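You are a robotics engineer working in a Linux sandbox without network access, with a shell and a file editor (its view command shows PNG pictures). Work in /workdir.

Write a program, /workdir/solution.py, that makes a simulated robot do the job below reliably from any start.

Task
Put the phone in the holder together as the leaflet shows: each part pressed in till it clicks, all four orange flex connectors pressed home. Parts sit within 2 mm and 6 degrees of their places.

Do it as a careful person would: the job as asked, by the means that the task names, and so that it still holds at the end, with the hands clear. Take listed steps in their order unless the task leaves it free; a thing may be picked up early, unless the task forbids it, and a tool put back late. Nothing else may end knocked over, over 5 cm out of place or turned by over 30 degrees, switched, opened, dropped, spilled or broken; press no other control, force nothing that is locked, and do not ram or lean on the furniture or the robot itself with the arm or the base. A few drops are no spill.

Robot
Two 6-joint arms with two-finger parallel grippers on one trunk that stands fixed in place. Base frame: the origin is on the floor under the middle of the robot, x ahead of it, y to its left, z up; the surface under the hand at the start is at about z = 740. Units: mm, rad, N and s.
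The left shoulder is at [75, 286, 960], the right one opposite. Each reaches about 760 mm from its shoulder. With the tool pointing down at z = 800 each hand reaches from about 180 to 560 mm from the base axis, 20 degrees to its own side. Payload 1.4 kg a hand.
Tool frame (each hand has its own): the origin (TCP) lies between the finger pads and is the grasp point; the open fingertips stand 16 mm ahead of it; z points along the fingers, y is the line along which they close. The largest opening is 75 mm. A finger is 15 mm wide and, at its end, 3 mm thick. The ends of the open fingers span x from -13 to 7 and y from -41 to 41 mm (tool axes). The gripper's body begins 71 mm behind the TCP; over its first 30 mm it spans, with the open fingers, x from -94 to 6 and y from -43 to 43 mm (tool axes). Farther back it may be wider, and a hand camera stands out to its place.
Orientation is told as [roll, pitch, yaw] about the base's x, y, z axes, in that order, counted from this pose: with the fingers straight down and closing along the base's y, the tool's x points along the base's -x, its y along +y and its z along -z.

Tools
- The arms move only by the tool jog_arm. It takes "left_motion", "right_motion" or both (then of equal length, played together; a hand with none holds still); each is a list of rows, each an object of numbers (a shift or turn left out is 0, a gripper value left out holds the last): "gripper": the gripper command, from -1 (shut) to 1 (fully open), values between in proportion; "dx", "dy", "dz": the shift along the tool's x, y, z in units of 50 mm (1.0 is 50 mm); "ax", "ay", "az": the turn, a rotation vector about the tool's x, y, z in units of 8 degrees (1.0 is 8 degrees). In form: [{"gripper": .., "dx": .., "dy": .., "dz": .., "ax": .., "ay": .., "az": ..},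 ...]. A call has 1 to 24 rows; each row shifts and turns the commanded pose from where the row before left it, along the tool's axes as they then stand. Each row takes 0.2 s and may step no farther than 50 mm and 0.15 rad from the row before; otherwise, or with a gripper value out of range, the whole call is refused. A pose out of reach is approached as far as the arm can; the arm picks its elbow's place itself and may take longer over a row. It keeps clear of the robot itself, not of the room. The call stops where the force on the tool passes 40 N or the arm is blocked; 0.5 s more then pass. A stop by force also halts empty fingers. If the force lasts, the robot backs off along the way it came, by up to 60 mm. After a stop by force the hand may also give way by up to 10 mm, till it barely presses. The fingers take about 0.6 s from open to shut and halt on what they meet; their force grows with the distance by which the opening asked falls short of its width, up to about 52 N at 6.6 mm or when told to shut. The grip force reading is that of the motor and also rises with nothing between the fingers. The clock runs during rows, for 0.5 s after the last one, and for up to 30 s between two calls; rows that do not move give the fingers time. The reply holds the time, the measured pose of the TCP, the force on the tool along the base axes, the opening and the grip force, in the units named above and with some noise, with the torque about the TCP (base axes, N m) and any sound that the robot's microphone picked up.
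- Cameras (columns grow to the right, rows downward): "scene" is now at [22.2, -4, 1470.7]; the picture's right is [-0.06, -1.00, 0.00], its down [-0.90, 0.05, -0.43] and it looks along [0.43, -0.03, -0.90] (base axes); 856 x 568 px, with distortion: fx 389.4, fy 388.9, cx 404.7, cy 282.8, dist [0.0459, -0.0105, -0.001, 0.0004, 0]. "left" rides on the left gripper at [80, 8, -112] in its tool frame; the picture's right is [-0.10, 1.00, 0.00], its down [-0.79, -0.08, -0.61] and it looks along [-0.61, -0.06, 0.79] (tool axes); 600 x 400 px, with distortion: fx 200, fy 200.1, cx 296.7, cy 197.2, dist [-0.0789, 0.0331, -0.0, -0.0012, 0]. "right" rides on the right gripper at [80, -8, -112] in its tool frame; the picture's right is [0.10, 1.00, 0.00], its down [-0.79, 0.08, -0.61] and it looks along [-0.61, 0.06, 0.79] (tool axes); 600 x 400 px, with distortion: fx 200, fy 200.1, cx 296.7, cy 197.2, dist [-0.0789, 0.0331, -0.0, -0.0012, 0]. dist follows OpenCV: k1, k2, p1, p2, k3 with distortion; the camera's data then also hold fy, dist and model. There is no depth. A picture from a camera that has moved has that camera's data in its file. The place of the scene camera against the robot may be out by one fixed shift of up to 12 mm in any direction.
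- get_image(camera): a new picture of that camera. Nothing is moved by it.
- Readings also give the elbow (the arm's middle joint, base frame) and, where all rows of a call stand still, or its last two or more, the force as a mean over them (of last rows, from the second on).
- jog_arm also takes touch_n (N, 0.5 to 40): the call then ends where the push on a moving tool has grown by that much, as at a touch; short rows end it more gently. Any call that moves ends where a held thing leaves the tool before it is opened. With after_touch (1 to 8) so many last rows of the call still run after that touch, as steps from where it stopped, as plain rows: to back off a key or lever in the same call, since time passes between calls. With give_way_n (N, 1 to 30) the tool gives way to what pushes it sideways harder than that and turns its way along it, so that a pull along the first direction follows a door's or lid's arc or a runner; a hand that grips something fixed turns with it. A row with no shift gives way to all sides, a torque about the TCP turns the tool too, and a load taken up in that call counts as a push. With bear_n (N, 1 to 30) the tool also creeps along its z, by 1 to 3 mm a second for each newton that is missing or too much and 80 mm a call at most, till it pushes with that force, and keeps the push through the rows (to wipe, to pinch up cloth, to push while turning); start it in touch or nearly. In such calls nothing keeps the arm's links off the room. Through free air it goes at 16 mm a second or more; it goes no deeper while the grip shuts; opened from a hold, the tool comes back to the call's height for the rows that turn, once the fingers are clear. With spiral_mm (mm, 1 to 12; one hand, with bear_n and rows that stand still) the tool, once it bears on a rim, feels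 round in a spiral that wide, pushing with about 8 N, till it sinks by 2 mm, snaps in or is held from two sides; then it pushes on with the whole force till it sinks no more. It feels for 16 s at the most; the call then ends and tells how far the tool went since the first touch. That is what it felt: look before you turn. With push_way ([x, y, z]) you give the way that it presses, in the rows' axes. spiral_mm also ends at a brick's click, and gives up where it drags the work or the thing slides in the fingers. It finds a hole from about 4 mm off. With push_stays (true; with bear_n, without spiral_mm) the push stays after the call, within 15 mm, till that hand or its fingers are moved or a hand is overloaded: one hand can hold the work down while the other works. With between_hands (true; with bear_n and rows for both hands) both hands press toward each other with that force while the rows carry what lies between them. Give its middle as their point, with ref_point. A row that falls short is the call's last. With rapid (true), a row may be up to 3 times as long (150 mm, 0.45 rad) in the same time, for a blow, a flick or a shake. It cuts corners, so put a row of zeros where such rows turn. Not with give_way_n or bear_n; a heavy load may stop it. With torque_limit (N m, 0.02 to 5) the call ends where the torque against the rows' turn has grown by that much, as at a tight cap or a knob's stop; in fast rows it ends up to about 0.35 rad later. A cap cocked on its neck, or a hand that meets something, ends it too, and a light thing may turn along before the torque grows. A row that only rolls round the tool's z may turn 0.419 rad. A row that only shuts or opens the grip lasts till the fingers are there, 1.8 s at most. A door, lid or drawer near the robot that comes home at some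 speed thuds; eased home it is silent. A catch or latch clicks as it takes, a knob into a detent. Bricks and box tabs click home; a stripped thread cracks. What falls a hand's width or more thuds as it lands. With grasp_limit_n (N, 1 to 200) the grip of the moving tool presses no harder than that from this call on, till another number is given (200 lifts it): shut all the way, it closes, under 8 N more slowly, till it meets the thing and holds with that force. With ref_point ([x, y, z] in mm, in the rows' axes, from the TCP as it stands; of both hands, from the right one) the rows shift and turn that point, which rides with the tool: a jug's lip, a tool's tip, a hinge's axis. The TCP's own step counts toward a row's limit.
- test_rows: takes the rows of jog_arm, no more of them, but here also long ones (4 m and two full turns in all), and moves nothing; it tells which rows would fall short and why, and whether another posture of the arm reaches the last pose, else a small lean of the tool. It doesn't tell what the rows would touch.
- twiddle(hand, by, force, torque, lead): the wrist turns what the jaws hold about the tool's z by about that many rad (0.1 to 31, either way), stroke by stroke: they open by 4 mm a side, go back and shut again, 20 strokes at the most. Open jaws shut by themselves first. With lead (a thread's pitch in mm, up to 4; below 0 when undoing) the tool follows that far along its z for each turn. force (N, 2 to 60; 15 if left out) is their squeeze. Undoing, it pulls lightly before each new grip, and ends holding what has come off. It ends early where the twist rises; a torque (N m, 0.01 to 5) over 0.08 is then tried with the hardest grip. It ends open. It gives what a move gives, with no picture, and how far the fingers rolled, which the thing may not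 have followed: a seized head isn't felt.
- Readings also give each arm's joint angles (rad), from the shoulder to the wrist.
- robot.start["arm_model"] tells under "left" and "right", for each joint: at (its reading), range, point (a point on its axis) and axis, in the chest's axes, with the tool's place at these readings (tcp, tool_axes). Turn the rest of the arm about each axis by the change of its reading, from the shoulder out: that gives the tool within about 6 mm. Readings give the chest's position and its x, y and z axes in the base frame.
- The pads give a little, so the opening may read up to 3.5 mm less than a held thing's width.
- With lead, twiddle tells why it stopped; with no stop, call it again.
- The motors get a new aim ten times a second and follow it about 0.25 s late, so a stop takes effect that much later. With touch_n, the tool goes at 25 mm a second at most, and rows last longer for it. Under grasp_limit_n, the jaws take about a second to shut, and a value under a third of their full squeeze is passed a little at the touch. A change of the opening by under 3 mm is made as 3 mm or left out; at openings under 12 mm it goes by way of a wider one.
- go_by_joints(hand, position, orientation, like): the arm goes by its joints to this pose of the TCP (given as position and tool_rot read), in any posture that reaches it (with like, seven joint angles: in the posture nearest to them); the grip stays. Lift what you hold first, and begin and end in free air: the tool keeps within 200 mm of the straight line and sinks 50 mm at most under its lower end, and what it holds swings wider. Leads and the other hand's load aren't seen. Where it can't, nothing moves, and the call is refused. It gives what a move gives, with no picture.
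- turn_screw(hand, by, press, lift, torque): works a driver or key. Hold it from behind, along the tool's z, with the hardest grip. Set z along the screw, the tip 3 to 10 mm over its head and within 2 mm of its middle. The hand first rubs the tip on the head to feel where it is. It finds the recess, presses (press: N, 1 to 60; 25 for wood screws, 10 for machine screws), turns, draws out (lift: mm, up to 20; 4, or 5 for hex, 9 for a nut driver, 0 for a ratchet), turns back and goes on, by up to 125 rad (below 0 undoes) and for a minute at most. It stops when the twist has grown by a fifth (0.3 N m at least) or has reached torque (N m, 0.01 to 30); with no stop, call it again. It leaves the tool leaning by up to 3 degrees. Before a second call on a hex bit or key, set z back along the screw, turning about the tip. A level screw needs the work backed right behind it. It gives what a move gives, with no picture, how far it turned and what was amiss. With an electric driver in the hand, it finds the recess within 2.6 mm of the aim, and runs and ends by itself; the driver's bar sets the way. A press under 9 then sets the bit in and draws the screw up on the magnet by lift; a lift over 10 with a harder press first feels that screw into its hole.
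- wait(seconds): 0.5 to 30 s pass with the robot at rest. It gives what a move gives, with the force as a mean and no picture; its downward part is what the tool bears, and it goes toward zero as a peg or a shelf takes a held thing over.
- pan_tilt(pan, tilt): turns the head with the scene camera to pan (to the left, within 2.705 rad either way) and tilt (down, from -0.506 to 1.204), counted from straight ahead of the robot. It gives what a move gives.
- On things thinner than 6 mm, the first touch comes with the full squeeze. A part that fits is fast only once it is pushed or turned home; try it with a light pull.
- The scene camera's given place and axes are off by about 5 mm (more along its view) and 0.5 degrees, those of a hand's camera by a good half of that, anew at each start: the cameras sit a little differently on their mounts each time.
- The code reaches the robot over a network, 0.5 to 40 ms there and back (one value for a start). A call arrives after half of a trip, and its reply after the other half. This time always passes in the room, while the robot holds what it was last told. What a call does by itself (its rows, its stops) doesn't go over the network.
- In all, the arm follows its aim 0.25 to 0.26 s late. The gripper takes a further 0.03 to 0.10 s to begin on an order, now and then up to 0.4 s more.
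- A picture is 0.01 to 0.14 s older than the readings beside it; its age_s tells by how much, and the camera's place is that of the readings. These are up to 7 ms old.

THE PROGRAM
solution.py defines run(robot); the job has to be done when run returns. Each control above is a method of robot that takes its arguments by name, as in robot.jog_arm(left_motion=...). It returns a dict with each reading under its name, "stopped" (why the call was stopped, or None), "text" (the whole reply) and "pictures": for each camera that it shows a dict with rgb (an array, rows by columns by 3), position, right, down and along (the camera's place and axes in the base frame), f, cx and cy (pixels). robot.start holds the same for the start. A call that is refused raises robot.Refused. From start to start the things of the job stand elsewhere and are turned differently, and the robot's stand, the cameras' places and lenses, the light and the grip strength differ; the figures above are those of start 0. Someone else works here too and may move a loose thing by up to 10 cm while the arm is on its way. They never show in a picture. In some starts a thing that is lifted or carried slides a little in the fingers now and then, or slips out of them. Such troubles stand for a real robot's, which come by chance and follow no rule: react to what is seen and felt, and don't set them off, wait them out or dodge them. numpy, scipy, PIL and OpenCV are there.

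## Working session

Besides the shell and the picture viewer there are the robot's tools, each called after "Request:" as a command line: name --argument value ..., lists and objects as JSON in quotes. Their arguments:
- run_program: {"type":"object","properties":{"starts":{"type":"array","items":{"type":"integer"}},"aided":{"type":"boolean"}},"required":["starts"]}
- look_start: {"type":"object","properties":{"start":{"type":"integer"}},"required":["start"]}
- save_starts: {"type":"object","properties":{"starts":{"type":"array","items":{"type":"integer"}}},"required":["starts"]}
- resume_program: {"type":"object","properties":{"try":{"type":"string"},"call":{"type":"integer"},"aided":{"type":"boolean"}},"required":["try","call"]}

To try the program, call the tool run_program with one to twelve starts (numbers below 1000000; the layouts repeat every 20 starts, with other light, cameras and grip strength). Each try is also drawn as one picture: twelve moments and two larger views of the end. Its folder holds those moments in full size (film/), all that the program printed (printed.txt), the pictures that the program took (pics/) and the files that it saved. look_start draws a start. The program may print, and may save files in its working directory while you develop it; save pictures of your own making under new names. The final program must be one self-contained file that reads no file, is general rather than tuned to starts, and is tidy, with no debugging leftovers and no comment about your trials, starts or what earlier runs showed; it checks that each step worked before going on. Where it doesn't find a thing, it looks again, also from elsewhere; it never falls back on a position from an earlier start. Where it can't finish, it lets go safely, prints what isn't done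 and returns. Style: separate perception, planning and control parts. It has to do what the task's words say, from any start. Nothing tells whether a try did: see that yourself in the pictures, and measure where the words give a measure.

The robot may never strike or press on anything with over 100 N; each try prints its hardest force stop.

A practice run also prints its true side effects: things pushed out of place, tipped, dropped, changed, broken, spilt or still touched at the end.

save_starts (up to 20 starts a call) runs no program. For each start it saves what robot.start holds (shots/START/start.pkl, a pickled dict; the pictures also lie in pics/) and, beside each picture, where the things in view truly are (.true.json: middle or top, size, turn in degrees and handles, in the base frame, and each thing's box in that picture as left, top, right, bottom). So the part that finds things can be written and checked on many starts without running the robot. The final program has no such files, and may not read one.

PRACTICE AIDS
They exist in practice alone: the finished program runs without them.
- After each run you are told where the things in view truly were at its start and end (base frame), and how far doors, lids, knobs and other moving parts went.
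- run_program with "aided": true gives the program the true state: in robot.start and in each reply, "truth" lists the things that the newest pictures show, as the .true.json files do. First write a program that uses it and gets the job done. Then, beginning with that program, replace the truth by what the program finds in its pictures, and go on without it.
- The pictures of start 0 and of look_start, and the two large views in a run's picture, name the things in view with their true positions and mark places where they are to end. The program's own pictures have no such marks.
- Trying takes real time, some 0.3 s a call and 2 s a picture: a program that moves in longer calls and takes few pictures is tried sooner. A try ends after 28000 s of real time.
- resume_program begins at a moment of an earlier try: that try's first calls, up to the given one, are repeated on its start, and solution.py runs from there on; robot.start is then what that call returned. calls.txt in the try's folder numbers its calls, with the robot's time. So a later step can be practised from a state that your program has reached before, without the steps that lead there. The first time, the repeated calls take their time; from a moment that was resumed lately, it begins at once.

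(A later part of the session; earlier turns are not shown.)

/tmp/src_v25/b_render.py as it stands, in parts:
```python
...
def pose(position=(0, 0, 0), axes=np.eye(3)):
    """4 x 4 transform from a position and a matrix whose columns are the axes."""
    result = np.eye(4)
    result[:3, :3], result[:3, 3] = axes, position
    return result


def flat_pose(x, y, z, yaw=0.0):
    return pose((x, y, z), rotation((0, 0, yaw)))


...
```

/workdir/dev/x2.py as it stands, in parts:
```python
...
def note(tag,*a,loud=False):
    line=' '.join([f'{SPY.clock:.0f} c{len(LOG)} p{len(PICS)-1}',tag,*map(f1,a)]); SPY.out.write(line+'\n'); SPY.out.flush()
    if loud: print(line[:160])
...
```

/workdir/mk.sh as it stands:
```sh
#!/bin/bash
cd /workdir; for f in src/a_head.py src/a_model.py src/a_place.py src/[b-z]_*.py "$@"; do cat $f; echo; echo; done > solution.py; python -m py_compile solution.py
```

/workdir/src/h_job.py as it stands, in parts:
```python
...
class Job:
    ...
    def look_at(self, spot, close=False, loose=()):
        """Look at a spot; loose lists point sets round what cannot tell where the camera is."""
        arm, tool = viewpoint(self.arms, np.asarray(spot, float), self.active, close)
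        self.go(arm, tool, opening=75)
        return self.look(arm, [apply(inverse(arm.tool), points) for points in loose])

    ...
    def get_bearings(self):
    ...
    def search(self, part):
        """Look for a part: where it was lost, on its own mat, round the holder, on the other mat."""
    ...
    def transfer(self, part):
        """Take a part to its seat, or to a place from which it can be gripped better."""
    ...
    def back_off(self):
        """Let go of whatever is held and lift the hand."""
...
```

```bash
cd /workdir && cut -c1-170 runs/043_start520/notes.txt | head -80; cat src/d_arm.py
```

```text
22 c18 p4 touch right None [-1 -3 21.4] [1 1 -4.8 -0.3 -0.6 0.1] 0.8
42 c33 p9 touch left None [3.6 -1.1 20] [-0.6 -1.3 0.4 0.3 -1 0.4] 0.8
54 c40 p12 search tin shield ['light', 'selfi', 'earpi', 'logic', 'tin s', 'coppe', 'wide-', 'main ', 'camer'] [-85 254.1 3] False T[0 -0.1 0] y-0 t0/0
82 c46 p14 MARKS tin shield 0.62 ['0.61', '0.62'] T[0 0 0] y-0 t0/0
91 c49 p15 hover tin shie [-85.1 253.7 3] [-0.1 -0.3 0 -0] 0.92 T[0.1 0.3 0] y-0 t0/0
95 c52 p15 grip l [0.9 0 -0.2] 9.0 10.0 lean -0.6 yaw -87.1 n 3
95 c52 p15 SWING tin shield left [-85.3 259.1 9] [-84.8 244.8 6] -87.4 [0 0.6 -0.8]
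104 c56 p16 held [0.9 1.4 -0.7 -0.3 1.5 1.1] T[0.1 -0.1 0.9] y-3 t69/68
113 c62 p16   sw 24 [297.1 257.3 784.4] [-2 2 1.3] 9.0 ([289.0, 262.0, 761.0], 69)
113 c62 p16   sw 2 [298.2 256.3 781.4] [-1.3 2.2 1.4] 9.0 ([290.0, 262.0, 758.0], 69)
113 c62 p16   sw 8 [298.1 256.1 780.5] [-1.1 1.5 2.3] 9.0 ([290.0, 262.0, 758.0], 69)
113 c62 p16   sw 6 [298.7 255.8 774.8] [-0.1 0.4 3.2] 9.0 ([291.0, 261.0, 752.0], 69)
113 c62 p16   sw 1 [299 255.8 774.7] [-0.2 0.7 2.5] 9.0 ([291.0, 261.0, 752.0], 69)
113 c62 p16   sw 11 [297.6 246.4 773.8] [-2.8 4.6 4.6] 9.0 ([290.0, 254.0, 751.0], 71)
113 c62 p16   sw 1 [295.9 243 770] [0.3 0.2 -0.4] 21.1 ([289.0, 261.0, 744.0], 0)
113 c62 p16   sw 1 [295.8 242.7 769.8] [0.9 0.8 -0.3] 25.0 ([289.0, 261.0, 744.0], 0)
113 c62 p16   sw 5 [296.6 244.9 807.2] [-0.5 -1.3 -3.6] 25.0 ([289.0, 261.0, 744.0], 0)
129 c70 p19 search tin shield ['tin s'] [-87 260.7 3] False T[0 0.3 0] y-0 t0/0
137 c75 p21 MARKS tin shield 0.69 ['0.66', '0.72'] T[-0.1 0.3 0] y-0 t0/0
143 c79 p23 MARKS main camera 0.98 ['0.97', '0.99'] T[0.2 -0.5 -0.2] y-1 t0/0
150 c82 p24 hover main cam [-49.4 267.9 3] [-0.1 -0.5 0 -0.7] 0.67 T[0.4 0.1 -0.2] y0 t0/0
155 c85 p24 grip l [-0.9 0 0] 11.1 12.0 lean -0.6 yaw -73.7 n 3
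155 c85 p24 SWING main camera left [-50.4 271.5 8.4] [-47 259.6 6] -73.8 [-0.2 0.5 -0.8]
163 c89 p25 held [0.7 0.4 -0.6 -0.2 0.4 0.6] T[-0.2 -0.1 -1] y1 t68/69
174 c96 p25   sw 24 [333.4 267.9 781.5] [-0.7 0.4 3.3] 11.1 ([324.0, 273.0, 756.0], 67)
174 c96 p25   sw 2 [333.9 267.9 779.5] [-1.6 1.8 2.6] 11.1 ([324.0, 274.0, 754.0], 68)
174 c96 p25   sw 8 [334 268.6 779.8] [0.9 0 1.2] 11.1 ([324.0, 275.0, 754.0], 68)
174 c96 p25   sw 6 [335.4 267.7 774.9] [-0.6 2 2] 11.1 ([326.0, 274.0, 749.0], 68)
174 c96 p25   sw 8 [333.7 267.2 774.5] [-2.8 2.4 4.7] 11.1 ([324.0, 274.0, 749.0], 68)
174 c96 p25   sw 1 [333.7 267.2 774.6] [-0.9 1.4 2.5] 11.1 ([324.0, 274.0, 749.0], 68)
174 c96 p25   sw 11 [334.6 260.1 774.3] [-3.9 4.2 4.4] 11.1 ([325.0, 268.0, 749.0], 70)
174 c96 p25   sw 1 [334.8 255.9 770.4] [-2.9 3.2 3.3] 23.0 ([323.0, 274.0, 745.0], 0)
174 c96 p25   sw 1 [334.8 255.9 770.3] [1 1.5 3.6] 26.9 ([323.0, 274.0, 745.0], 0)
174 c96 p25   sw 5 [335.7 257.2 805.4] [1 -1.8 -3.8] 27.0 ([323.0, 274.0, 745.0], 0)
189 c104 p28 search main camera ['main '] [-52.8 273.6 3] False T[-0.2 0.4 -0.2] y-0 t0/0
198 c109 p30 MARKS main camera 0.98 ['0.99', '0.98'] T[-0.3 0.5 -0.2] y0 t0/0
214 c117 p33 search loudspeaker ['port ', 'brass', 'vibra', 'earph', 'louds', 'pouch', 'speak'] [-20.9 -205.8 3] False T[-0.1 -0.2 0.2] y0 t0/0
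249 c120 p34 surprise [-4.1 -0.3 -0.3 0.1 0.1 0.2]
252 c122 p35 MARKS loudspeaker 0.69 ['0.70', '0.69'] T[-0.2 -0.2 0.2] y0 t0/0
259 c125 p36 hover loudspea [-20.7 -205.5 3] [0.1 0.3 0 1] 0.69 T[-0.3 -0.5 0.2] y-1 t0/0
264 c128 p36 grip r [0.3 0 -0.4] 14.3 15.0 lean -0.6 yaw 63.9 n 3
264 c128 p36 SWING loudspeaker right [-25 -214.5 15.1] [-15.9 -195.4 6.4] 64.2 [-0.2 -0.5 -0.8]
273 c132 p37 held [0.2 1.1 -2.8 0.8 0.7 -0.8] T[0.2 1 0.3] y2 t68/69
285 c138 p37 >> right hand out of reach, approached as far as the arm can: row 1 (row 1: the arm can't take that pose from this posture; short by 0.0 mm and 0.052 rad)
285 c138 p37   sw 24 [355.4 -206.2 791.8] [-3.8 -1.2 2.2] 14.3 ([349.0, -214.0, 769.0], 68)
285 c138 p37   sw 4 [355.4 -203.8 783.7] [-3.4 -2.1 3.2] 14.3 ([349.0, -214.0, 761.0], 68)
285 c138 p37   sw 8 [354.9 -204.7 782.3] [0.3 0 1] 14.3 ([349.0, -214.0, 760.0], 68)
285 c138 p37   sw 6 [355.9 -205.5 778.6] [-0.1 -0.3 2.6] 14.3 ([350.0, -215.0, 756.0], 68)
285 c138 p37   sw 8 [356.7 -206.2 777.7] [-4.1 -3.2 3] 14.3 ([351.0, -216.0, 755.0], 69)
285 c138 p37   sw 8 [356 -206.1 778] [-2.6 -1.5 1.9] 14.3 ([350.0, -216.0, 756.0], 69)
285 c138 p37   sw 1 [356.9 -205.6 777.1] [-4.9 -3.7 2.4] 14.6 ([351.0, -216.0, 754.0], 69)
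285 c138 p37   sw 11 [361.1 -195.3 778.2] [-3.2 -7.3 8.5] 14.5 ([356.0, -207.0, 757.0], 70)
285 c138 p37   sw 1 [363.5 -197.1 780.5] [1.6 0.8 1.2] 26.5 ([351.0, -216.0, 745.0], 0)
285 c138 p37 TROUBLE the right arm fell short
306 c150 p40 search loudspeaker ['louds'] [-24.9 -216.1 3] True T[-0.1 0.1 0.2] y0 t0/0
314 c154 p42 MARKS loudspeaker 0.67 ['0.67', '0.68'] T[-0.1 -0.1 0.2] y0 t0/0
319 c158 p42 FINAL unseen ['light', 'selfi', 'earpi', 'logic', 'tin s', 'coppe', 'wide-', 'main ', 'port ', 'brass', 'vibra', 'earph', 'louds', 'pouch', 'speak', 'camer']
# ---------------------------------------------------------------------------
# Control: one arm
# ---------------------------------------------------------------------------

TOOL_DOWN = np.diag([-1.0, 1.0, -1.0])
TIP, NEAR_EDGE, FAR_EDGE = 16.0, 7.0, -4.5      # the fingers' end face in tool axes: its z, and its ends in x
UP = np.array([0.0, 0.0, 1.0])
MOVING_JOINTS, ELBOW = [0, 1, 3, 4, 5, 6], 2
FRICTION = np.array([3.3, 3.3, 0.8, 7.5, 8.0, 6.5]) / 1000     # how far each joint trails its command
STIFFNESS = np.array([230, 470, 280, 12, 10.5, 10])            # N m for each radian that a joint is held back
RUN_UP = np.array([9, 12, 8, -22, 20, 20]) / 1000              # a last stretch that takes up all play
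RUN_UP_LENGTH = 7.5
LEAST_BEND = 0.6    # with a straighter elbow, friction reads as a great force
BLOCKED = 13.0      # an upward force that is more than friction shows
ASTRAY = 4.0        # a hand that keeps missing its goal by this much is held back by something
ABOVE_ALL = 36.0    # no part of the work reaches this height


class Trouble(Exception):
    """A step did not go as planned."""


def tool_pose(tip, yaw=0.0, lean=0.0):
    """The tool with the middle of its fingertips at tip, turned by yaw, leaning ahead by lean."""
    axes = rotation((0, 0, yaw)) @ rotation((0, -lean, 0)) @ TOOL_DOWN
    return pose(np.asarray(tip, float) - TIP * axes[:, 2], axes)


def tip_of(tool):
    return apply(tool, (0, 0, TIP))


def shifted(transform, shift):
    return pose(shift) @ transform


def raised(transform, height):
    return shifted(transform, height * UP)


class Kinematics:
    """The arm's chain of joints, as the robot describes it, in the base frame."""

    def __init__(self, model, chest):
        self.zero = np.array(model["at"], float)[MOVING_JOINTS]
        self.limits = np.array(model["range"], float)[MOVING_JOINTS].T
        self.points = apply(chest, model["point"])[MOVING_JOINTS]
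        self.axes = np.array([unit(chest[:3, :3] @ model["axis"][k]) for k in MOVING_JOINTS])
        u, _, v = np.linalg.svd(np.array(model["tool_axes"], float).T)
        self.tool = chest @ pose(model["tcp"], u @ v)

    def forward(self, joints):
        """The tool's pose and its Jacobian."""
        turn, shift, axes, points = np.eye(3), np.zeros(3), np.empty((6, 3)), np.empty((6, 3))
        for k, angle in enumerate(joints - self.zero):
            axes[k], points[k] = turn @ self.axes[k], turn @ self.points[k] + shift
            turn = turn @ rotation(self.axes[k] * angle)
            shift = points[k] - turn @ self.points[k]
        tool = pose(shift, turn) @ self.tool
        return tool, np.vstack([np.cross(axes, tool[:3, 3] - points).T, axes.T])

    def solve(self, goal, joints, forward=None):
        """Joint angles near the given ones that reach goal, and by how much they miss it."""
        before = math.inf
        for _ in range(40):
            tool, jacobian = (forward or self.forward)(joints)
            miss = twist_between(tool, goal) * LEVER
            distance = np.linalg.norm(miss)
            if distance < 0.005 or abs(before - distance) < 0.01 * distance:
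                break
            before, jacobian = distance, jacobian * LEVER[:, None]
            step = np.linalg.solve(jacobian.T @ jacobian + 9 * np.eye(6), jacobian.T @ miss)
            joints = np.clip(joints + step / max(1.0, np.abs(step).max() / 0.5), *self.limits)
        return joints, distance


class Calibration:
    """Where the tool truly is in the workplace at given joint readings; learnt from each look.

    A Kalman filter over the joints' play, offsets, sag and scale, the pose of the arm's
    foot, and a shift of the tool.
    """

    SPREAD = np.r_[[0.003] * 6, [0.04] * 6, [0.04] * 6, [0.015] * 6, [25] * 3, [0.02] * 3, [1.5] * 3]
    MIDDLE = np.array([0.4, 0.7, 1.7, 0.7, 1.57, 0.4])

    def __init__(self, kinematics, workplace):
        self.kinematics, self.to_workplace = kinematics, inverse(workplace)
        self.state, self.covariance = np.zeros(len(self.SPREAD)), np.diag(self.SPREAD ** 2)
        self.last_joints = self.MIDDLE

    def _terms(self, joints):
        """For each joint, the factors of its play, offset, sag and scale."""
        tool, jacobian = self.kinematics.forward(joints)
        to_weight = tool[:3, :3] @ (-30, 0, -130)
        load = (jacobian[2] + jacobian[3] * to_weight[1] - jacobian[4] * to_weight[0]) / 300
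        return np.array([np.exp(-np.abs(joints - self.last_joints) / 0.15), np.ones(6), load, joints - self.MIDDLE])

    def forward(self, joints):
        """The tool's true pose and its Jacobian, in the workplace frame."""
        errors = (self._terms(joints) * self.state[:24].reshape(4, 6)).sum(0)
        tool, jacobian = self.kinematics.forward(joints + errors)
        foot = pose(self.state[24:27], rotation(self.state[27:30])) @ self.to_workplace
        return foot @ tool @ pose(self.state[30:]), (foot[:3, :3] @ jacobian.reshape(2, 3, 6)).reshape(6, 6)

    def expect(self, joints, mount):
        """The camera's expected pose, the covariance of that, and its slope by the state."""
        kept = np.r_[self._terms(joints)[0], np.ones(27)]
        self.state, self.last_joints = self.state * kept, joints
        self.covariance = self.covariance * np.outer(kept, kept) + np.diag((1 - kept ** 2) * self.SPREAD ** 2)
        self.covariance[:6, :6] += np.eye(6) * 0.001 ** 2
        tool, jacobian = self.forward(joints)
        camera = tool @ mount
        by_joint = jacobian_at(jacobian, camera[:3, 3] - tool[:3, 3])
        by_foot = jacobian_at(np.eye(6), camera[:3, 3] - self.state[24:27])
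        by_tool = np.vstack([tool[:3, :3], np.zeros((3, 3))])
        slope = np.hstack([by_joint * factors for factors in self._terms(joints)] + [by_foot, by_tool])
        return camera, slope @ self.covariance @ slope.T, slope

    def learn(self, slope, surprise, noise):
        gain = self.covariance @ slope.T @ np.linalg.inv(slope @ self.covariance @ slope.T + noise)
        self.state = self.state + gain @ surprise
        self.covariance = self.covariance - gain @ slope @ self.covariance
        self.covariance = (self.covariance + self.covariance.T) / 2


def jacobian_at(jacobian, offset):
    """The Jacobian of a point that rides at this offset from the one it was given for."""
    return np.vstack([jacobian[:3] + np.cross(jacobian[3:].T, offset).T, jacobian[3:]])


def gripper_row(opening):
    return {"gripper": float(np.clip(opening / 37.5 - 1, -1, 1))}


class Arm:
    """Moves one arm by true poses in the workplace frame."""

    def __init__(self, robot, side, sounds):
        self.robot, self.sounds = robot, sounds
        self.side, self.sign = side, 1 if side == "left" else -1
        start = robot.start
        chest = pose(start["chest position"], np.array(start["chest axes"], float).T)
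        self.kinematics = Kinematics(start["arm_model"][side], chest)
        self.calibration = Calibration(self.kinematics, pose((0, 0, TABLE)))
        self.take_reading(start)
        self.command = self.joints
        self.sag = np.zeros(6)      # how far the joints hang behind their command, friction aside
        self.mount = self.given_mount = inverse(self.read_pose) @ camera_of(start["pictures"][side])
        self.blur = 0.8
        self.way_out, self.due = [], []

    def take_reading(self, reply):
        axes = Rotation.from_euler("xyz", reply[self.side + "_tool_rot"]).as_matrix() @ TOOL_DOWN
        self.read_pose = pose(reply[self.side + "_position"], axes)
        guess = np.array(reply[self.side + "_joint angles"], float)[MOVING_JOINTS]
        self.joints = self.kinematics.solve(self.read_pose, guess)[0]
        self.opening = float(reply[self.side + "_gripper_width"])
        self.force = np.array(reply[self.side + "_force"], float)

    @property
    def latched(self):
        """Whether the part at hand was heard to click home, and not to pop out again."""
        return bool(self.sounds) and self.sounds[-1] != "pop"

    @property
    def tool(self):
        return self.calibration.forward(self.joints)[0]

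    def levers(self, joints):
        """How the fingertips move with each joint."""
        tool, jacobian = self.calibration.forward(joints)
        return jacobian_at(jacobian, TIP * tool[:3, 2])[:3]

    def joints_for(self, goal, near=None):
        return self.kinematics.solve(goal, self.joints if near is None else near, self.calibration.forward)

    def joints_in_passing(self, goal, near):
        """Joint angles that put the fingertips where goal has them; the hand leans rather than stretch the arm."""
        joints = self.joints_for(goal, near)[0].copy()
        if joints[ELBOW] < LEAST_BEND:
            joints[ELBOW], free = LEAST_BEND, [0, 1, 3]
            for _ in range(6):
                miss = tip_of(goal) - tip_of(self.calibration.forward(joints)[0])
                joints[free] += np.linalg.solve(self.levers(joints)[:, free], miss).clip(-0.2, 0.2)
        return joints

    def joints_along(self, goals, stride):
        """Joint angles, a row apart: the way out if one is due, then through these poses.

        The fingertips go straight; the hand turns as it would if each joint moved evenly.
        """
        path, self.due = [self.joints] + self.due, []
        for goal in goals:
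            first = path[-1]
            start = self.calibration.forward(first)[0]
            twist = twist_between(start, goal)
            last = self.joints_in_passing(goal, first if np.linalg.norm(twist * LEVER) < 60 else Calibration.MIDDLE)
            count = max(1, math.ceil(max(np.linalg.norm(twist[:3]) / stride, np.abs(last - first).max() / 0.16)))
            for share in np.arange(1, count) / count:
                joints = first + share * (last - first)
                tool, tip = self.calibration.forward(joints)[0], tip_of(start) + share * (tip_of(goal) - tip_of(start))
                path.append(self.joints_in_passing(shifted(tool, tip - tip_of(tool)), joints))
            path.append(last)
        return path[1:]

    def rows_through(self, path):
        """Rows that take the commanded pose through these joint angles in turn."""
        rows, here = [], self.kinematics.forward(self.command)[0]
        for joints in path:
            start, there = here, self.kinematics.forward(joints)[0]
            twist = twist_between(start, there)
            count = max(1, math.ceil(max(np.linalg.norm(twist[:3]) / 49, np.linalg.norm(twist[3:]) / 0.148)))
            for k in range(count):
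                before, here = here, nudged(start, twist * (k + 1) / count)
                step = inverse(before) @ here
                values = np.r_[step[:3, 3] / 50, np.degrees(rotation_vector(step[:3, :3])) / 8]
                rows.append(dict(zip(("dx", "dy", "dz", "ax", "ay", "az"), map(float, values))))
        return rows

    def play(self, rows, **options):
        for first in range(0, len(rows), 24):
            reply = self.robot.jog_arm(**{self.side + "_motion": rows[first:first + 24]}, **options)
            self.take_reading(reply)
            self.sounds += re.findall("snap|click|pop", str(reply.get("heard")))
            if reply["stopped"]:
                self.command = self.joints
                raise Trouble(f"the {self.side} arm stopped: {reply['stopped']}")
            if "out of reach" in reply["text"]:
                self.resume()
                raise Trouble(f"the {self.side} arm fell short")

    def resume(self):
        """Go on from where the hand is, whatever it was last told."""
        self.command = self.joints + self.sag

    def run(self, path, rest=1, opening=None):
        """Lead the joints through these angles; a new opening is made once the hand is up."""
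        led = [joints + self.sag for joints in path]
        rows = self.rows_through(led) + [{}] * rest
        if opening is not None:
            heights = [tip_of(self.calibration.forward(joints)[0])[2] for joints in [self.joints] + path]
            up = int(np.argmax(np.array(heights) >= min(max(heights) - 1, ABOVE_ALL)))
            first = min(len(self.rows_through(led[:up])) + (up > 0), len(rows) - 1)
            rows[first] = {**rows[first], **gripper_row(opening)}
        self.play(rows)
        self.command = led[-1]

    def with_friction(self, path):
        """The path with each joint led by its friction, the way that it is then moving."""
        led, before, lead = [], self.joints, np.zeros(6)
        for joints in path:
            lead = np.clip(lead + 5 * (joints - before), -FRICTION, FRICTION)
            led.append(joints + lead)
            before = joints
        return led

    def move(self, *goals, stride=40.0, **options):
        """Go straight through poses."""
        self.run(self.with_friction(self.joints_along(goals, stride)), **options)

    def approach(self, goal, via=(), tolerance=math.inf, stride=40.0, **options):
        """Come down on goal through free air, all joints ending in the same direction each time.

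        The sag is learnt from each attempt, and each is judged a little more leniently than the
        one before; a click ends them.  After a long swing the joints' play lies anywhere, so
        that attempt does not count.  Returns the fingertips' error.
        """
        *path, last = self.joints_along([*via, raised(goal, RUN_UP_LENGTH)], stride)
        joints, miss = self.joints_for(goal, last)
        if miss > 0.5:
            raise Trouble(f"the {self.side} arm cannot reach {tip_of(goal).round()}")
        levers = self.levers(joints)
        run_up = RUN_UP + np.linalg.pinv(levers) @ (-RUN_UP_LENGTH * UP - levers @ RUN_UP)
        lead, path = FRICTION * np.sign(RUN_UP), self.with_friction(path)
        self.way_out, sag, misses = [joints - run_up * share for share in (0.3, 1)], self.sag, 0
        heard, swung = len(self.sounds), abs(joints[0] - self.joints[0]) > 0.08
        for attempt in range(24):
            self.run(path + [joints + lead - run_up * share for share in (1, 1, 2 / 3, 1 / 3, 0)], **options)
            error = tip_of(self.tool) - tip_of(goal)
            if self.latched and len(self.sounds) > heard:
                return error
            if self.force[2] > BLOCKED and error[2] > 0.5:
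                self.sag = sag
                raise Trouble(f"the {self.side} hand has come down on something")
            if self.force[2] < BLOCKED:
                trust = 0.9 if np.linalg.norm(error) > (3 if attempt else 2) else 0.35 if attempt > 1 else 0.5
                self.sag = self.sag + (joints - self.joints) * trust
            else:
                self.sag = self.sag - 0.25 * run_up
            near = np.linalg.norm(error * (1, 1, 0.5 if error[2] > 0 else 0.8)) < tolerance * (1 + 0.09 * attempt)
            if near and (attempt or not swung):
                return error
            misses += np.linalg.norm(error) > ASTRAY
            if misses > 3:
                break
            path = self.with_friction(self.way_out)
        self.sag = sag
        self.resume()
        raise Trouble(f"the {self.side} hand does not get to {tip_of(goal).round()}")

    def leave(self):
        """Begin the next motion by going back the way that the last approach came."""
        self.due = self.way_out

    def push_on(self, depth):
        """Carry the command straight down, whatever the fingers meet."""
        here = self.kinematics.forward(self.command)[0]
        self.run([self.kinematics.solve(raised(here, -step), self.command)[0] - self.sag
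                  for step in np.linspace(0, depth, math.ceil(depth / 2.5) + 1)[1:]], rest=0)

    def touch_down(self, gap):
        """Go down till the fingertips rest lightly on what lies about gap below them."""
        for step in (gap + 1.5, 1.5, 1.5, 1.5):
            before = tip_of(self.tool)[2]
            self.push_on(step)
            if self.force[2] > 8 or before - tip_of(self.tool)[2] < step - 1.2:
                return

    def bear(self, *forces):
        """Push on what the fingertips rest on with each of these forces in turn."""
        give = self.levers(self.joints) / 1000 / STIFFNESS
        self.run([self.joints + force @ give for force in forces], rest=0)

    def grip(self, opening, **options):
        self.play([gripper_row(opening)], **options)

    def holds(self, width):
        return abs(self.opening - width) < 2.5

    def holds_flat(self, thickness):
        return max(0.3, thickness - 1.6) < self.opening < thickness + 0.8
```

```bash
cd /workdir && cat src/f_find.py | sed -n 1,372p
```

```text
# ---------------------------------------------------------------------------
# Perception: finding the workplace and the parts
# ---------------------------------------------------------------------------

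SHADE = 0.3             # how much it counts where a picture is only darker than its drawing
CONVINCING = 0.45       # the share of a difference that a part must explain to leave no doubt
FOUND = 0.35            # the same for a part to be found at a new place
PRESENT = 0.25          # the same for a part where it is expected
MARKED = 0.28           # how strongly the marks on a part's top show at the least
LEANING = 0.06          # a part tilted by more than this does not lie level
LARGE = 40              # parts whose length and width add up to more are not mistaken for others
RIDE_UP = 0.7           # shutting fingers lift a part a little
UNDERLAY = Body(Mesh([block("mat", 0, 0, 200, 200, -1, -1)]), pose())

Sighting = namedtuple("Sighting", "gain part view point yaws")
Claim = namedtuple("Claim", "gain share part pose")


def from_above(bodies, marked, half, scale, yaw=0.0):
    """Top view of bodies turned by yaw: x along its rows and y along its columns, scale mm a pixel."""
    lens = Lens(5000 / scale, half[::-1], (2 * half[1] + 1, 2 * half[0] + 1), 0)
    camera = flat_pose(0, 0, 5000, -yaw) @ pose(axes=np.array([[0, 1, 0], [1, 0, 0], [0, 0, -1.0]]))
    return draw(lens, camera, (0, 0, *lens.size), bodies, marked)


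def flattened(view, layers, region, scale, height):
    """Layers of a view as they lie on a level plane, and the points of that plane."""
    x0, x1, y0, y1 = region
    points = np.dstack(np.meshgrid(np.arange(x0, x1, scale), np.arange(y0, y1, scale), [height], indexing="ij"))
    pixels = np.float32(view.pixels(points).clip(-9, 9999))
    sigma = 0.4 * scale * view.lens.f / (view.camera[2, 3] - height)
    return [cv2.remap(smooth(layer, sigma), pixels, None, cv2.INTER_LINEAR) for layer in layers], points


def find_workplace(world, picture):
    """The workplace frame in the robot's base frame, from a scene picture; None if it is not seen."""
    view, scale = View(*straighten(picture), camera_of(picture)), 4.0
    (image,), points = flattened(view, [view.image], (-50, 1000, -800, 800), scale, TABLE + MAT)

    def match(yaw):
        template = tones(from_above([world.fixed], [], (40, 86), scale, yaw)[..., :3])
        _, score, _, (column, row) = cv2.minMaxLoc(cv2.matchTemplate(tones(image), template, cv2.TM_CCOEFF_NORMED))
        return score, yaw, points[row + 40, column + 86]

    rough = max(map(match, np.radians(np.arange(-40, 41, 4))), key=lambda found: found[0])[1]
    score, yaw, point = max(map(match, rough + np.radians(np.arange(-2, 2.1, 0.5))), key=lambda found: found[0])
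    return flat_pose(*point[:2], TABLE, yaw) if score > 0.4 else None


def even_out(view, bodies):
    """Give the view a copy of its picture without shade and colour cast, and its usable pixels."""
    usable = view.clear_of_fingers(2) * view.over(*WORKPLACE)
    drawing = smooth(draw(view.lens, view.camera, view.whole, bodies, overlay=view.fingers)[..., :3], view.lens.blur)
    ratio = np.log((np.maximum(smooth(view.image, 0.8), 0) + 4) / (drawing + 4))
    hue = ratio - ratio.mean(2, keepdims=True)
    hue -= np.median(hue[usable > 0], 0) if usable.any() else 0
    plain = cv2.erode(usable * np.exp(-(hue ** 2).sum(2) / 0.03), np.ones((3, 3), np.uint8))[..., None]
    sums = sum(share * smooth(np.dstack([ratio * plain, plain]), span) for span, share in ((7, 1), (25, 0.1)))
    light = np.exp(sums[..., :3] / (sums[..., 3:] + 1e-9))
    view.even, view.usable = tones(view.image / light), usable


def mismatch(seen, drawn, shade=1.0):
    """Squared difference of two pictures; with shade below 1 it counts less where seen is darker."""
    difference = seen - drawn
    darker = np.minimum(difference.mean(2), 0)
    return (difference ** 2).sum(2) - 3 * (1 - shade) * darker ** 2


def top_views(part, scale, blur):
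    """A part seen from above in all its turns: for each, the turn, its tones and its cover."""
    radius, period = np.linalg.norm(part.size[:2]) / 2, 2 * math.pi / part.turns
    half, body = math.ceil(radius / scale) + 1, Body(Mesh(SHAPES[part.name], 0.85), part.stance)
    count = 1 if part.round else math.ceil(period / min(0.4, 2 * scale / radius))
    for yaw in np.linspace(0, period, count, endpoint=False):
        top = smooth(from_above([UNDERLAY], [body], (half, half), scale, yaw), blur)
        yield yaw, tones(top[..., :3]), top[..., 3] / 255


def peaks(scores, radius, most):
    """The highest scores of a map that lie a radius apart, each with its cell."""
    for _ in range(most):
        _, score, _, (column, row) = cv2.minMaxLoc(scores)
        if score > 1000:
            yield score, (row, column)
        cv2.circle(scores, (column, row), radius, 0, -1)


def strangeness(view, bodies, region, scale):
    """A view laid flat on a region: its tones, how they differ from the bodies', their weight, the points."""
    strange = mismatch(view.even, view.drawn(view.whole, bodies)[0], SHADE)
    (image, change, weight), points = flattened(view, [view.even, strange, view.usable], region, scale, 9.0)
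    return image, change, weight * (np.linalg.norm(points - view.camera[:3, 3], axis=2) < 330) * scale ** 2, points


def likenesses(view, bodies, part, region, most):
    """The places of a region where a view shows something most like the part lying level."""
    scale = max(0.9, np.linalg.norm(part.size[:2]) / 26)
    image, change, weight, points = strangeness(view, bodies, region, scale)
    yaws, tops, covers = zip(*top_views(part, scale, 0.4 + 0.9 * view.lens.blur / scale))
    plain, half = tops[0][0, 0], len(tops[0]) // 2
    change = np.minimum(change, 1.3 * mismatch(tops[0], plain).max())
    layers = np.dstack([2 * (image - plain), change - mismatch(image, plain), -np.ones_like(weight)])
    shape = [fft.next_fast_len(count + 2 * half, True) for count in weight.shape]
    spectra, gains = fft.rfft2(np.moveaxis(layers, 2, 0) * weight, shape), []
    for top, cover in zip(tops, covers):
        kernels = np.moveaxis(np.dstack([top - plain, np.ones_like(cover), mismatch(top, plain)]), 2, 0) * cover
        gain = fft.irfft2((spectra * fft.rfft2(kernels[:, ::-1, ::-1], shape)).sum(0), shape)
        gains.append(gain[half:half + weight.shape[0], half:half + weight.shape[1]])
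    turns = np.argmax(gains, 0)
    return [Sighting(gain, part, view, points[cell], [yaws[turns[cell]]])
            for gain, cell in peaks(np.max(gains, 0), half, most)]


def oddities(view, bodies, part, region, most):
    """The places of a region where a view shows anything unknown of about the part's size."""
    _, change, weight, points = strangeness(view, bodies, region, 1.0)
    size, period = np.linalg.norm(part.size[:2]), 2 * math.pi / part.turns
    yaws = [0.0] if part.round else np.arange(0, period - 0.1, math.pi / 6)
    return [Sighting(gain, part, view, points[cell], yaws)
            for gain, cell in peaks(smooth(np.minimum(change, 5000) * weight, size / 4) * 10, round(size), most)]


def evidence(world, part, at, views):
    """How much a part at this pose explains in the views: the gain, and its share of all there is."""
    others, before, after = world.bodies(part), 0.0, 0.0
    darkest = -20 if part.small else -20 - 40 * tilt_of(at)     # a leaning part may face away from the light
    for view in views:
        window = view.window(apply(at, part.box), 4)
        if window:
            seen, usable = crop(view.even, window), crop(view.usable, window)
            drawn, cover = view.drawn(window, others, world.bodies_of(part, at))
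            near = usable * (smooth(cover, 1.5) > 0.05)
            dulling = view.drawn(window, others, world.bodies_of(part, at, dull=True))[0] - drawn
            for change, low, high in ((dulling, -0.6, 1.1), (np.dstack([cover] * 3), darkest, 30)):
                weighed = change * usable[..., None]
                drawn += change * np.clip(((seen - drawn) * weighed).sum() / ((change * weighed).sum() + 3), low, high)
            before += (near * mismatch(seen, view.drawn(window, others)[0], SHADE)).sum()
            after += (near * mismatch(seen, drawn, 1 - (1 - SHADE) * (1 - cover))).sum()
    return before - after, (before - after) / (before + 10000)


def resting(relief, part, at):
    """The pose in which a part comes to rest when it is let down from this one."""
    level, points = flat_pose(*at[:2, 3], 0, yaw_of(at)), apply(at, part.underside)
    heights = relief.under(points)
    if np.ptp(heights) < 0.1:
        return raised(level, heights.max())
    arms = np.c_[np.ones(len(points)), points[:, :2] - level[:2, 3]]
    height, along, across = optimize.linprog([1, 0, 0], -arms, -heights, bounds=[(0, None), (-1, 1), (-1, 1)]).x
    return nudged(level, np.r_[0, 0, height, unit((across, -along, 0)) * math.atan(math.hypot(along, across))])


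def can_rest(relief, part, at):
    """Whether the part would stay at this pose or at one very near it."""
    rests = (resting(relief, part, shifted(at, (x, y, 0))) for x, y in [(0, 0)] + corners(0.7, 0.7))
    return any(abs(rest[2, 3] - at[2, 3]) < 1.2 and rest[:3, 2] @ at[:3, 2] > 0.97 for rest in rests)


def ways_to_lie(relief, part, eye, point, yaw):
    """The poses, level or leaning, in which a part may lie whose top is seen at point from eye."""
    def seen_at(height):
        spot = eye + (point - eye) * (height + part.flank - eye[2]) / (point[2] - eye[2])
        return flat_pose(*spot[:2], height, yaw)

    ways = {}
    for height in np.arange(0.0, 27.0):
        rest = resting(relief, part, seen_at(height))
        leaning = tilt_of(rest) > LEANING
        miss = abs(rest[2, 3] - height)
        if miss < 2.5:
            key = "leaning" if leaning else round(rest[2, 3] / 2.5)
            ways[key] = min(ways.get(key, (9,)), (miss, height, rest if leaning else seen_at(rest[2, 3])))
    for height in (MAT, POST):
        if (np.abs(relief.under(apply(seen_at(height), part.underside)) - height) < 0.1).mean() > 0.4:
            ways.setdefault(round(height / 2.5), (0, height, seen_at(height)))
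    return [way[2] for way in ways.values()]


def refined(world, part, relief, at, views):
    """A part's pose fitted to the views in its own plane; if it leans, that follows its supports."""
    at = fit_part(world, part, at, views, FLAT, (2, 2, 0.2))
    if tilt_of(at) > LEANING and part.size[:2].min() > 12:
        return fit_part(world, part, at, views, np.eye(6), (2, 2, 1.5, 0.12, 0.12, 0.2))
    for _ in range(2 * (tilt_of(at) > LEANING)):
        rest = resting(relief, part, at)
        if tilt_of(rest) > LEANING:
            at = fit_part(world, part, rest, views, FLAT, (2, 2, 0.2), (0.0,))
    return at


def settle(world, part, relief, views, eye, point, yaws):
    """The pose that explains the views best for a part seen at point, with its evidence."""
    best = Claim(0.0, 0.0, part, None)
    for way in (way for yaw in yaws for way in ways_to_lie(relief, part, eye, point, yaw)):
        at = refined(world, part, relief, way, views)
        gain, share = evidence(world, part, at, views)
        gain *= 1 if can_rest(relief, part, at) else 0.85
        if gain > best.gain:
            best = Claim(gain, share, part, at)
    return best


def claims(world, sightings, views):
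    """The poses that the views bear out, among those that the sightings suggest."""
    relief, tried = Relief(world.bodies()) if sightings else None, []
    for sighting in sorted(sightings, key=lambda sighting: -sighting.gain):
        gain, part, view, point, yaws = sighting
        near = [s for s in tried if np.linalg.norm(s.point - point) < max(7, s.part.size[:2].min() / 2)]
        if sum(s.part is part for s in near) < 2 and all(gain > 0.25 * s.gain for s in near):
            tried.append(sighting)
            claim = settle(world, part, relief, views, view.camera[:3, 3], point, yaws)
            if claim.share > FOUND and not part.ruled_out(claim.pose):
                yield claim


def clash(one, other):
    """Whether two claims cannot both be true."""
    return one.part is other.part or any(
        (np.abs(apply(inverse(a.pose) @ b.pose, (0, 0, 0)))[:2] < a.part.size[:2] / 2 + 2).all()
        for a, b in ((one, other), (other, one)))


def best_together(options):
    """The claims that can all be true and together explain the most."""
    if not options:
        return []
    pairs = np.eye(len(options))
    rules = [pairs[i] + pairs[k] for i, k in itertools.combinations(range(len(options)), 2)
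             if clash(options[i], options[k])]
    chosen = optimize.milp([-claim.gain for claim in options], integrality=1, bounds=(0, 1),
                           constraints=(np.array([*pairs, *rules]), 0, 1)).x
    return [claim for claim, share in zip(options, chosen) if share > 0.5]


def find_parts(world, parts, views, region, thorough=True):
    """Look for these parts in the views: the large ones, the small ones, then whatever is left over."""
    for limit, spot in ((LARGE, likenesses), (0, likenesses), (0, oddities))[:2 + thorough]:
        missing = [part for part in parts if part.pose is None and part.size[:2].sum() > limit]
        most, bodies = min(len(missing) + 1, 6 if spot is likenesses else 3), world.bodies()
        sightings = [s for part in missing for view in views for s in spot(view, bodies, part, region, most)]
        for claim in best_together(list(claims(world, sightings, views))):
            claim.part.pose, claim.part.views = claim.pose, list(views)


def survey(world, part, views, region):
    """Look for a part in a region; on a mat, for all that belong there, whatever was known of them."""
    wanted = [other for other in world.parts.values() if not other.done
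              and (other is part or region == mat_region(math.copysign(1, other.post[1, 3])))]
    known = {other: other.pose for other in wanted
             if other.pose is not None and evidence(world, other, other.pose, views)[1] >= 0}
    for other in wanted:
        other.surveyed = True
        if other not in known or other.size[:2].sum() <= LARGE:
            other.pose = None
    find_parts(world, wanted, views, region)
    for other, at in known.items():
        rivals = [Claim(0, 0, rival, rival.pose) for rival in wanted if rival.pose is not None]
        if not any(clash(Claim(0, 0, other, at), rival) for rival in rivals):
            other.pose = at
    if part.pose is None and part.may_have_tumbled:
        part.upside_down = not part.upside_down
        find_parts(world, [part], views, region)
        part.upside_down ^= part.pose is None


def confirm(world, part, view):
    """Find a part anew in a close view, near where it is thought to be; else its place is unknown.

    A part that a search has found a second time at the same place is taken to be there.
    """
    top, relief = apply(part.pose, (0, 0, part.flank)), Relief(world.bodies(part))
    views = part.views[-3:] + [view]
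    eye, yaws = view.camera[:3, 3], [yaw_of(part.pose)]
    at = None if part.over_seat else settle(world, part, relief, views, eye, top, yaws).pose
    at = fit_part(world, part, part.pose if at is None else at, [view], FLAT, (1.0, 1.0, 0.03), (0.0,))
    if evidence(world, part, at, [view])[1] >= PRESENT:
        part.pose, part.views = at, views
    elif not any(np.linalg.norm(top[:2] - spot) < 4 for spot in part.doubted):
        part.doubted.append(top[:2])
        part.lose(at[:2, 3] if part.over_seat else None)


def best_fit(world, part, guesses, view):
    """The pose that explains a view best, among those fitted from each of the guesses on."""
    fits = [fit_part(world, part, guess, [view]) for guess in guesses]
    return max(fits, key=lambda at: evidence(world, part, at, [view])[0])


def marks_shown(world, part, views):
    """How strongly the views show the marks of a part's top: near 1 in full, near 0 on its underside.

    What runs along whole rows or columns of its face is left out; blurred edges would mislead.
    """
    xs, ys = (np.linspace(0.7 - size / 2, size / 2 - 0.7, round(2.5 * size)) for size in part.size[:2])
    face, shown, full = apply(part.pose, np.dstack(np.meshgrid(xs, ys, [part.flank]))), 0.0, 1e-6
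    for view in views:
        window = view.window(apply(part.pose, part.box), 5)
        if window:
            top, underside = (view.drawn(window, world.bodies(part), [Body(part.mesh, part.pose @ stance)])[0]
                              for stance in (pose(), part.turned))
            seen, marks = (cv2.remap(layer.mean(2), np.float32(view.pixels(face) - window[:2]), None, cv2.INTER_LINEAR)
                           for layer in (view.seen(window), top - underside))
            marks = marks - marks.mean(0) - marks.mean(1)[:, None] + marks.mean()
            shown, full = shown + (seen * marks).sum(), full + (marks ** 2).sum()
    return shown / full


def in_hand(world, part, tool, hold, view):
    """A held part's pose in the tool frame, as a view shows it between the fingers."""
    across = hold[1, :3] * (1, 1, 0)
    basis = np.array([np.r_[np.cross(across, UP), 0, 0, 0], np.r_[UP, 0, 0, 0], np.r_[0, 0, 0, across]])
    at = fit_part(world, part, raised(tool @ hold, RIDE_UP), [view], basis, (0.45, 0.5, 0.06))
    return pose((inverse(tool) @ at)[:3, 3], hold[:3, :3])


def keep_track(world, view, target):
    """Forget the loose parts that a view shows to be gone, and look in it for those not known."""
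    loose = [part for part in world.parts.values() if not part.done]
    for part in loose:
        if part is not target and part.pose is not None and in_plain_sight(view, part):
            if evidence(world, part, part.pose, [view])[1] < 0:
                part.lose()
    side = math.copysign(1, view.camera[1, 3])
    find_parts(world, [part for part in loose if part.pose is None and part.surveyed], [view], mat_region(side), False)


def in_plain_sight(view, part):
    columns, rows = np.int32(view.pixels(apply(part.pose, part.box))).T
    inside = ((columns >= 0) & (columns < view.lens.size[0]) & (rows >= 0) & (rows < view.lens.size[1])).all()
    near = np.linalg.norm(part.pose[:3, 3] - view.camera[:3, 3]) < 240
    return inside and near and view.usable[rows, columns].all()


def mat_region(side):
    return (-185, 100, 108, 375) if side > 0 else (-185, 100, -375, -108)


def flap_angle(world, flap, view):
    """How far a connector stands open in a view."""
    sweep = [(x, y, z) for x in (-flap.width / 2, flap.width / 2) for y in (-7, FLAP_LENGTH) for z in (0, FLAP_LENGTH)]
    window = view.window(apply(flap.hinge, sweep), 4)

    def misfit(angle):
        flap.angle = angle
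        drawn = view.drawn(window, world.bodies())[0]
        return (compare(view.seen(window), drawn, crop(view.valid, window), 6)[0] ** 2).sum()
    return min(np.arange(0, 2.3, 0.15), key=misfit)


def frame_rim(margin):
    rim = outline(*(np.repeat(FRAME_HALF + margin, 2) * (-1, 1, -1, 1)), 9.5)
    return np.c_[rim, np.full(len(rim), FRAME_TOP)]


def frame_shifts(world, view):
    """How far the phone's frame lies off its place by each stop of the holder.

    The view is matched to the phone alone, and then to all but the phone.
    """
    cameras = []
    for inside, margin in ((1, 0.0), (0, 4.0)):
        mask = np.full_like(view.valid, 1 - inside)
        cv2.fillConvexPoly(mask, np.int32(view.pixels(frame_rim(margin)).clip(-9999, 9999)), inside)
        piece = View(view.lens, view.image, view.valid * mask, view.camera, view.fingers)
        track(piece, world.bodies(), np.diag((15 / LEVER) ** 2), (4, 2, 1))
        cameras.append(piece.camera)
    return apply(cameras[1] @ inverse(cameras[0]), BY_STOPS) - BY_STOPS


def rides_on_stop(shifts):
    return shifts[:, 2].max() > 3.5
```

```bash
cd /workdir && cat > dev/x6.py <<'EOF'
def set_true(job,part):
    job.look_at(part.pose[:3,3] if part.pose is not None else (*part.last_seen,0))
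    t=SPY.truth[part.name]; c=np.array(t['centre'],float)-(*SPY.origin,740)
    note('TRUE',part.name,c,t['yaw'],t['tilt'],loud=True)
    part.pose=flat_pose(c[0],c[1],3.0,math.radians(t['yaw']+90)); part.views=[]; part.grips=[]; part.misses=[]
    return t['tilt']
def assemble(job):
    global GRIP_FORCE,SWING_PRESS,PIVOT_FORCE
    job.get_bearings()
    for name in ("tin shield","main camera"):
        part=job.world.parts[name]
        if part.pose is None: job.search(part)
        real=part.turned
        for GRIP_FORCE,SWING_PRESS in ((3,2.5),(3,5),(1.5,4),(6,5)):
            PIVOT_FORCE=GRIP_FORCE
            note('PARAM',GRIP_FORCE,SWING_PRESS,loud=True)
            try:
                part.upside_down=True
                job.transfer(part) if part.turned is real and False else None
                if set_true(job,part)<90: part.turned=pose()
                else: part.turned=real
                job.transfer(part)
            except Trouble: job.back_off()
        set_true(job,part); part.turned=real; part.upside_down=False
Job.assemble=assemble
EOF
./mk.sh dev/x2.py dev/x6.py
```

```text
(no output)
```

Request:
run_program --starts '[520]' --aided true

```text
start 520: the program ran to its end; ended at 336 s after 177 calls; force stops 0; side effects: none; picture: runs/044_start520/film.png
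truly, at the start (base frame, mm): earpiece middle [257.0, 204.0, 745.0], turned -101.0 degrees; light sensor middle [261.0, 275.0, 752.0], turned -85.0 degrees; logic board middle [421.0, 174.0, 751.0], turned -96.0 degrees; copper shield middle [356.0, 181.0, 744.0], turned -82.0 degrees; tin shield middle [291.0, 254.0, 744.0], turned -88.0 degrees; main camera middle [327.0, 268.0, 745.0], turned -74.0 degrees; port board middle [264.0, -165.0, 752.0], turned -79.0 degrees; brass shield middle [316.0, -283.0, 744.0], turned -73.0 degrees; vibration motor middle [264.0, -287.0, 752.0], turned -90.0 degrees; loudspeaker middle [355.0, -206.0, 745.0], turned -116.0 degrees; earphone jack middle [279.0, -236.0, 745.0], turned -69.0 degrees; pouch battery middle [418.0, -183.0, 752.0], turned -87.0 degrees; camera cover middle [423.0, 274.0, 750.0], turned -91.0 degrees; speaker cover middle [418.0, -287.0, 750.0], turned -94.0 degrees; phone frame middle [376.0, 0.0, 757.0], turned -90.0 degrees; phone leaflet middle [648.0, 2.0, 873.0], turned -94.0 degrees
truly, at the end (base frame, mm): selfie camera middle [316.0, 164.0, 752.0], turned -90.0 degrees; earpiece middle [257.0, 204.0, 745.0], turned -101.0 degrees; light sensor middle [261.0, 275.0, 752.0], turned -85.0 degrees; logic board middle [424.0, 175.0, 751.0], turned -96.0 degrees; copper shield middle [356.0, 181.0, 744.0], turned -82.0 degrees; tin shield middle [288.0, 252.0, 744.0], turned 92.0 degrees; main camera middle [295.0, 60.0, 742.0], turned -90.0 degrees; port board middle [264.0, -165.0, 752.0], turned -79.0 degrees; brass shield middle [316.0, -283.0, 744.0], turned -73.0 degrees; vibration motor middle [264.0, -287.0, 752.0], turned -90.0 degrees; loudspeaker middle [355.0, -206.0, 745.0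], turned -116.0 degrees; earphone jack middle [279.0, -236.0, 745.0], turned -69.0 degrees; pouch battery middle [418.0, -183.0, 752.0], turned -87.0 degrees; camera cover middle [423.0, 274.0, 750.0], turned -91.0 degrees; speaker cover middle [418.0, -287.0, 750.0], turned -94.0 degrees; fingerprint connector middle [366.0, 28.0, 765.0], turned to 120.0 degrees (shut 0.0, open 125.0)
truly, parts that move: port connector turns from 0 (shut) to 125 (open) degrees: 120 at the start, 120 to 120 on the way, 120 at the end; display connector turns from 0 (shut) to 125 (open) degrees: 120 at the start, 120 to 120 on the way, 120 at the end; fingerprint connector turns from 0 (shut) to 125 (open) degrees: 120 at the start, 120 to 120 on the way, 120 at the end
54 c40 p12 PARAM 3 2.5
77 c42 p13 TRUE tin shield [-85 254 4] -88.0 0
90 c48 p14 SWING tin shield left [-85.3 259.6 9.5] [-84.8 244.5 6] -87.5 [0 0.6 -0.8]
107 c58 p15 PARAM 3 5
114 c61 p16 TRUE tin shield [-86 250 4] 91.0 180
131 c68 p17 TROUBLE the fingers missed the tin shield
134 c70 p17 PARAM 1.5 4
141 c73 p18 TRUE tin shield [-86 250 4] 91.0 180
157 c79 p19 SWING tin shield left [-86.3 255.5 8.1] [-85.9 240.6 6] -88.2 [0 0.6 -0.8]
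174 c89 p20 PARAM 6 5
181 c92 p21 TRUE tin shield [-86 249 4] 91.0 180
195 c99 p22 SWING tin shield left [-86.3 253.5 6] [-86 239.8 6] -88.1 [0 0.6 -0.8]
220 c112 p24 TRUE tin shield [-88 252 4] 92.0 180
220 c112 p24 PARAM 3 2.5
223 c114 p25 TRUE main camera [-49 268 5] -74.0 0
235 c120 p26 SWING main camera left [-50 270.4 7.7] [-47.2 259.8 6] -74.9 [-0.1 0.5 -0.8]
254 c131 p27 PARAM 3 5
261 c134 p28 TRUE main camera [-52 269 5] -76.0 0
287 c149 p31 PARAM 1.5 4
290 c151 p32 TRUE main camera [-81 60 2] -90.0 0
303 c157 p33 TROUBLE the left hand has come down on something
306 c159 p33 PARAM 6 5
314 c163 p34 TRUE main camera [-81 60 2] -90.0 0
330 c170 p35 TROUBLE the left hand has come down on something
334 c173 p35 >> left hand out of reach, approached as far as the arm can: row 1 (row 1: joint 4 at its end (1 is at the shoulder); short by 5.0 mm and 0.0 rad)
Stopped: the left arm fell short. Not done: light sensor, selfie camera, earpiece, logic board, tin shield, copper shield, wide-angle camera, main camera, port board, brass shield, vibration motor, earphone jack, loudspeaker, display connector, fingerprint connector, port connector, pouch battery, battery connector, speaker cover, camera cover.
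336 c176 p35 >> left hand out of reach, approached as far as the arm can: row 1 (row 1: joint 4 at its end (1 is at the shoulder); short by 29.0 mm and 0.052 ra
336 c177 p35 FINAL unseen ['light', 'selfi', 'earpi', 'logic', 'tin s', 'coppe', 'wide-', 'main ', 'port ', 'brass', 'vibra', 'earph', 'louds', 'pouch', 'speak'
done 0 0 clock 336 calls 177 pics 36 real 491 cpu 35
```

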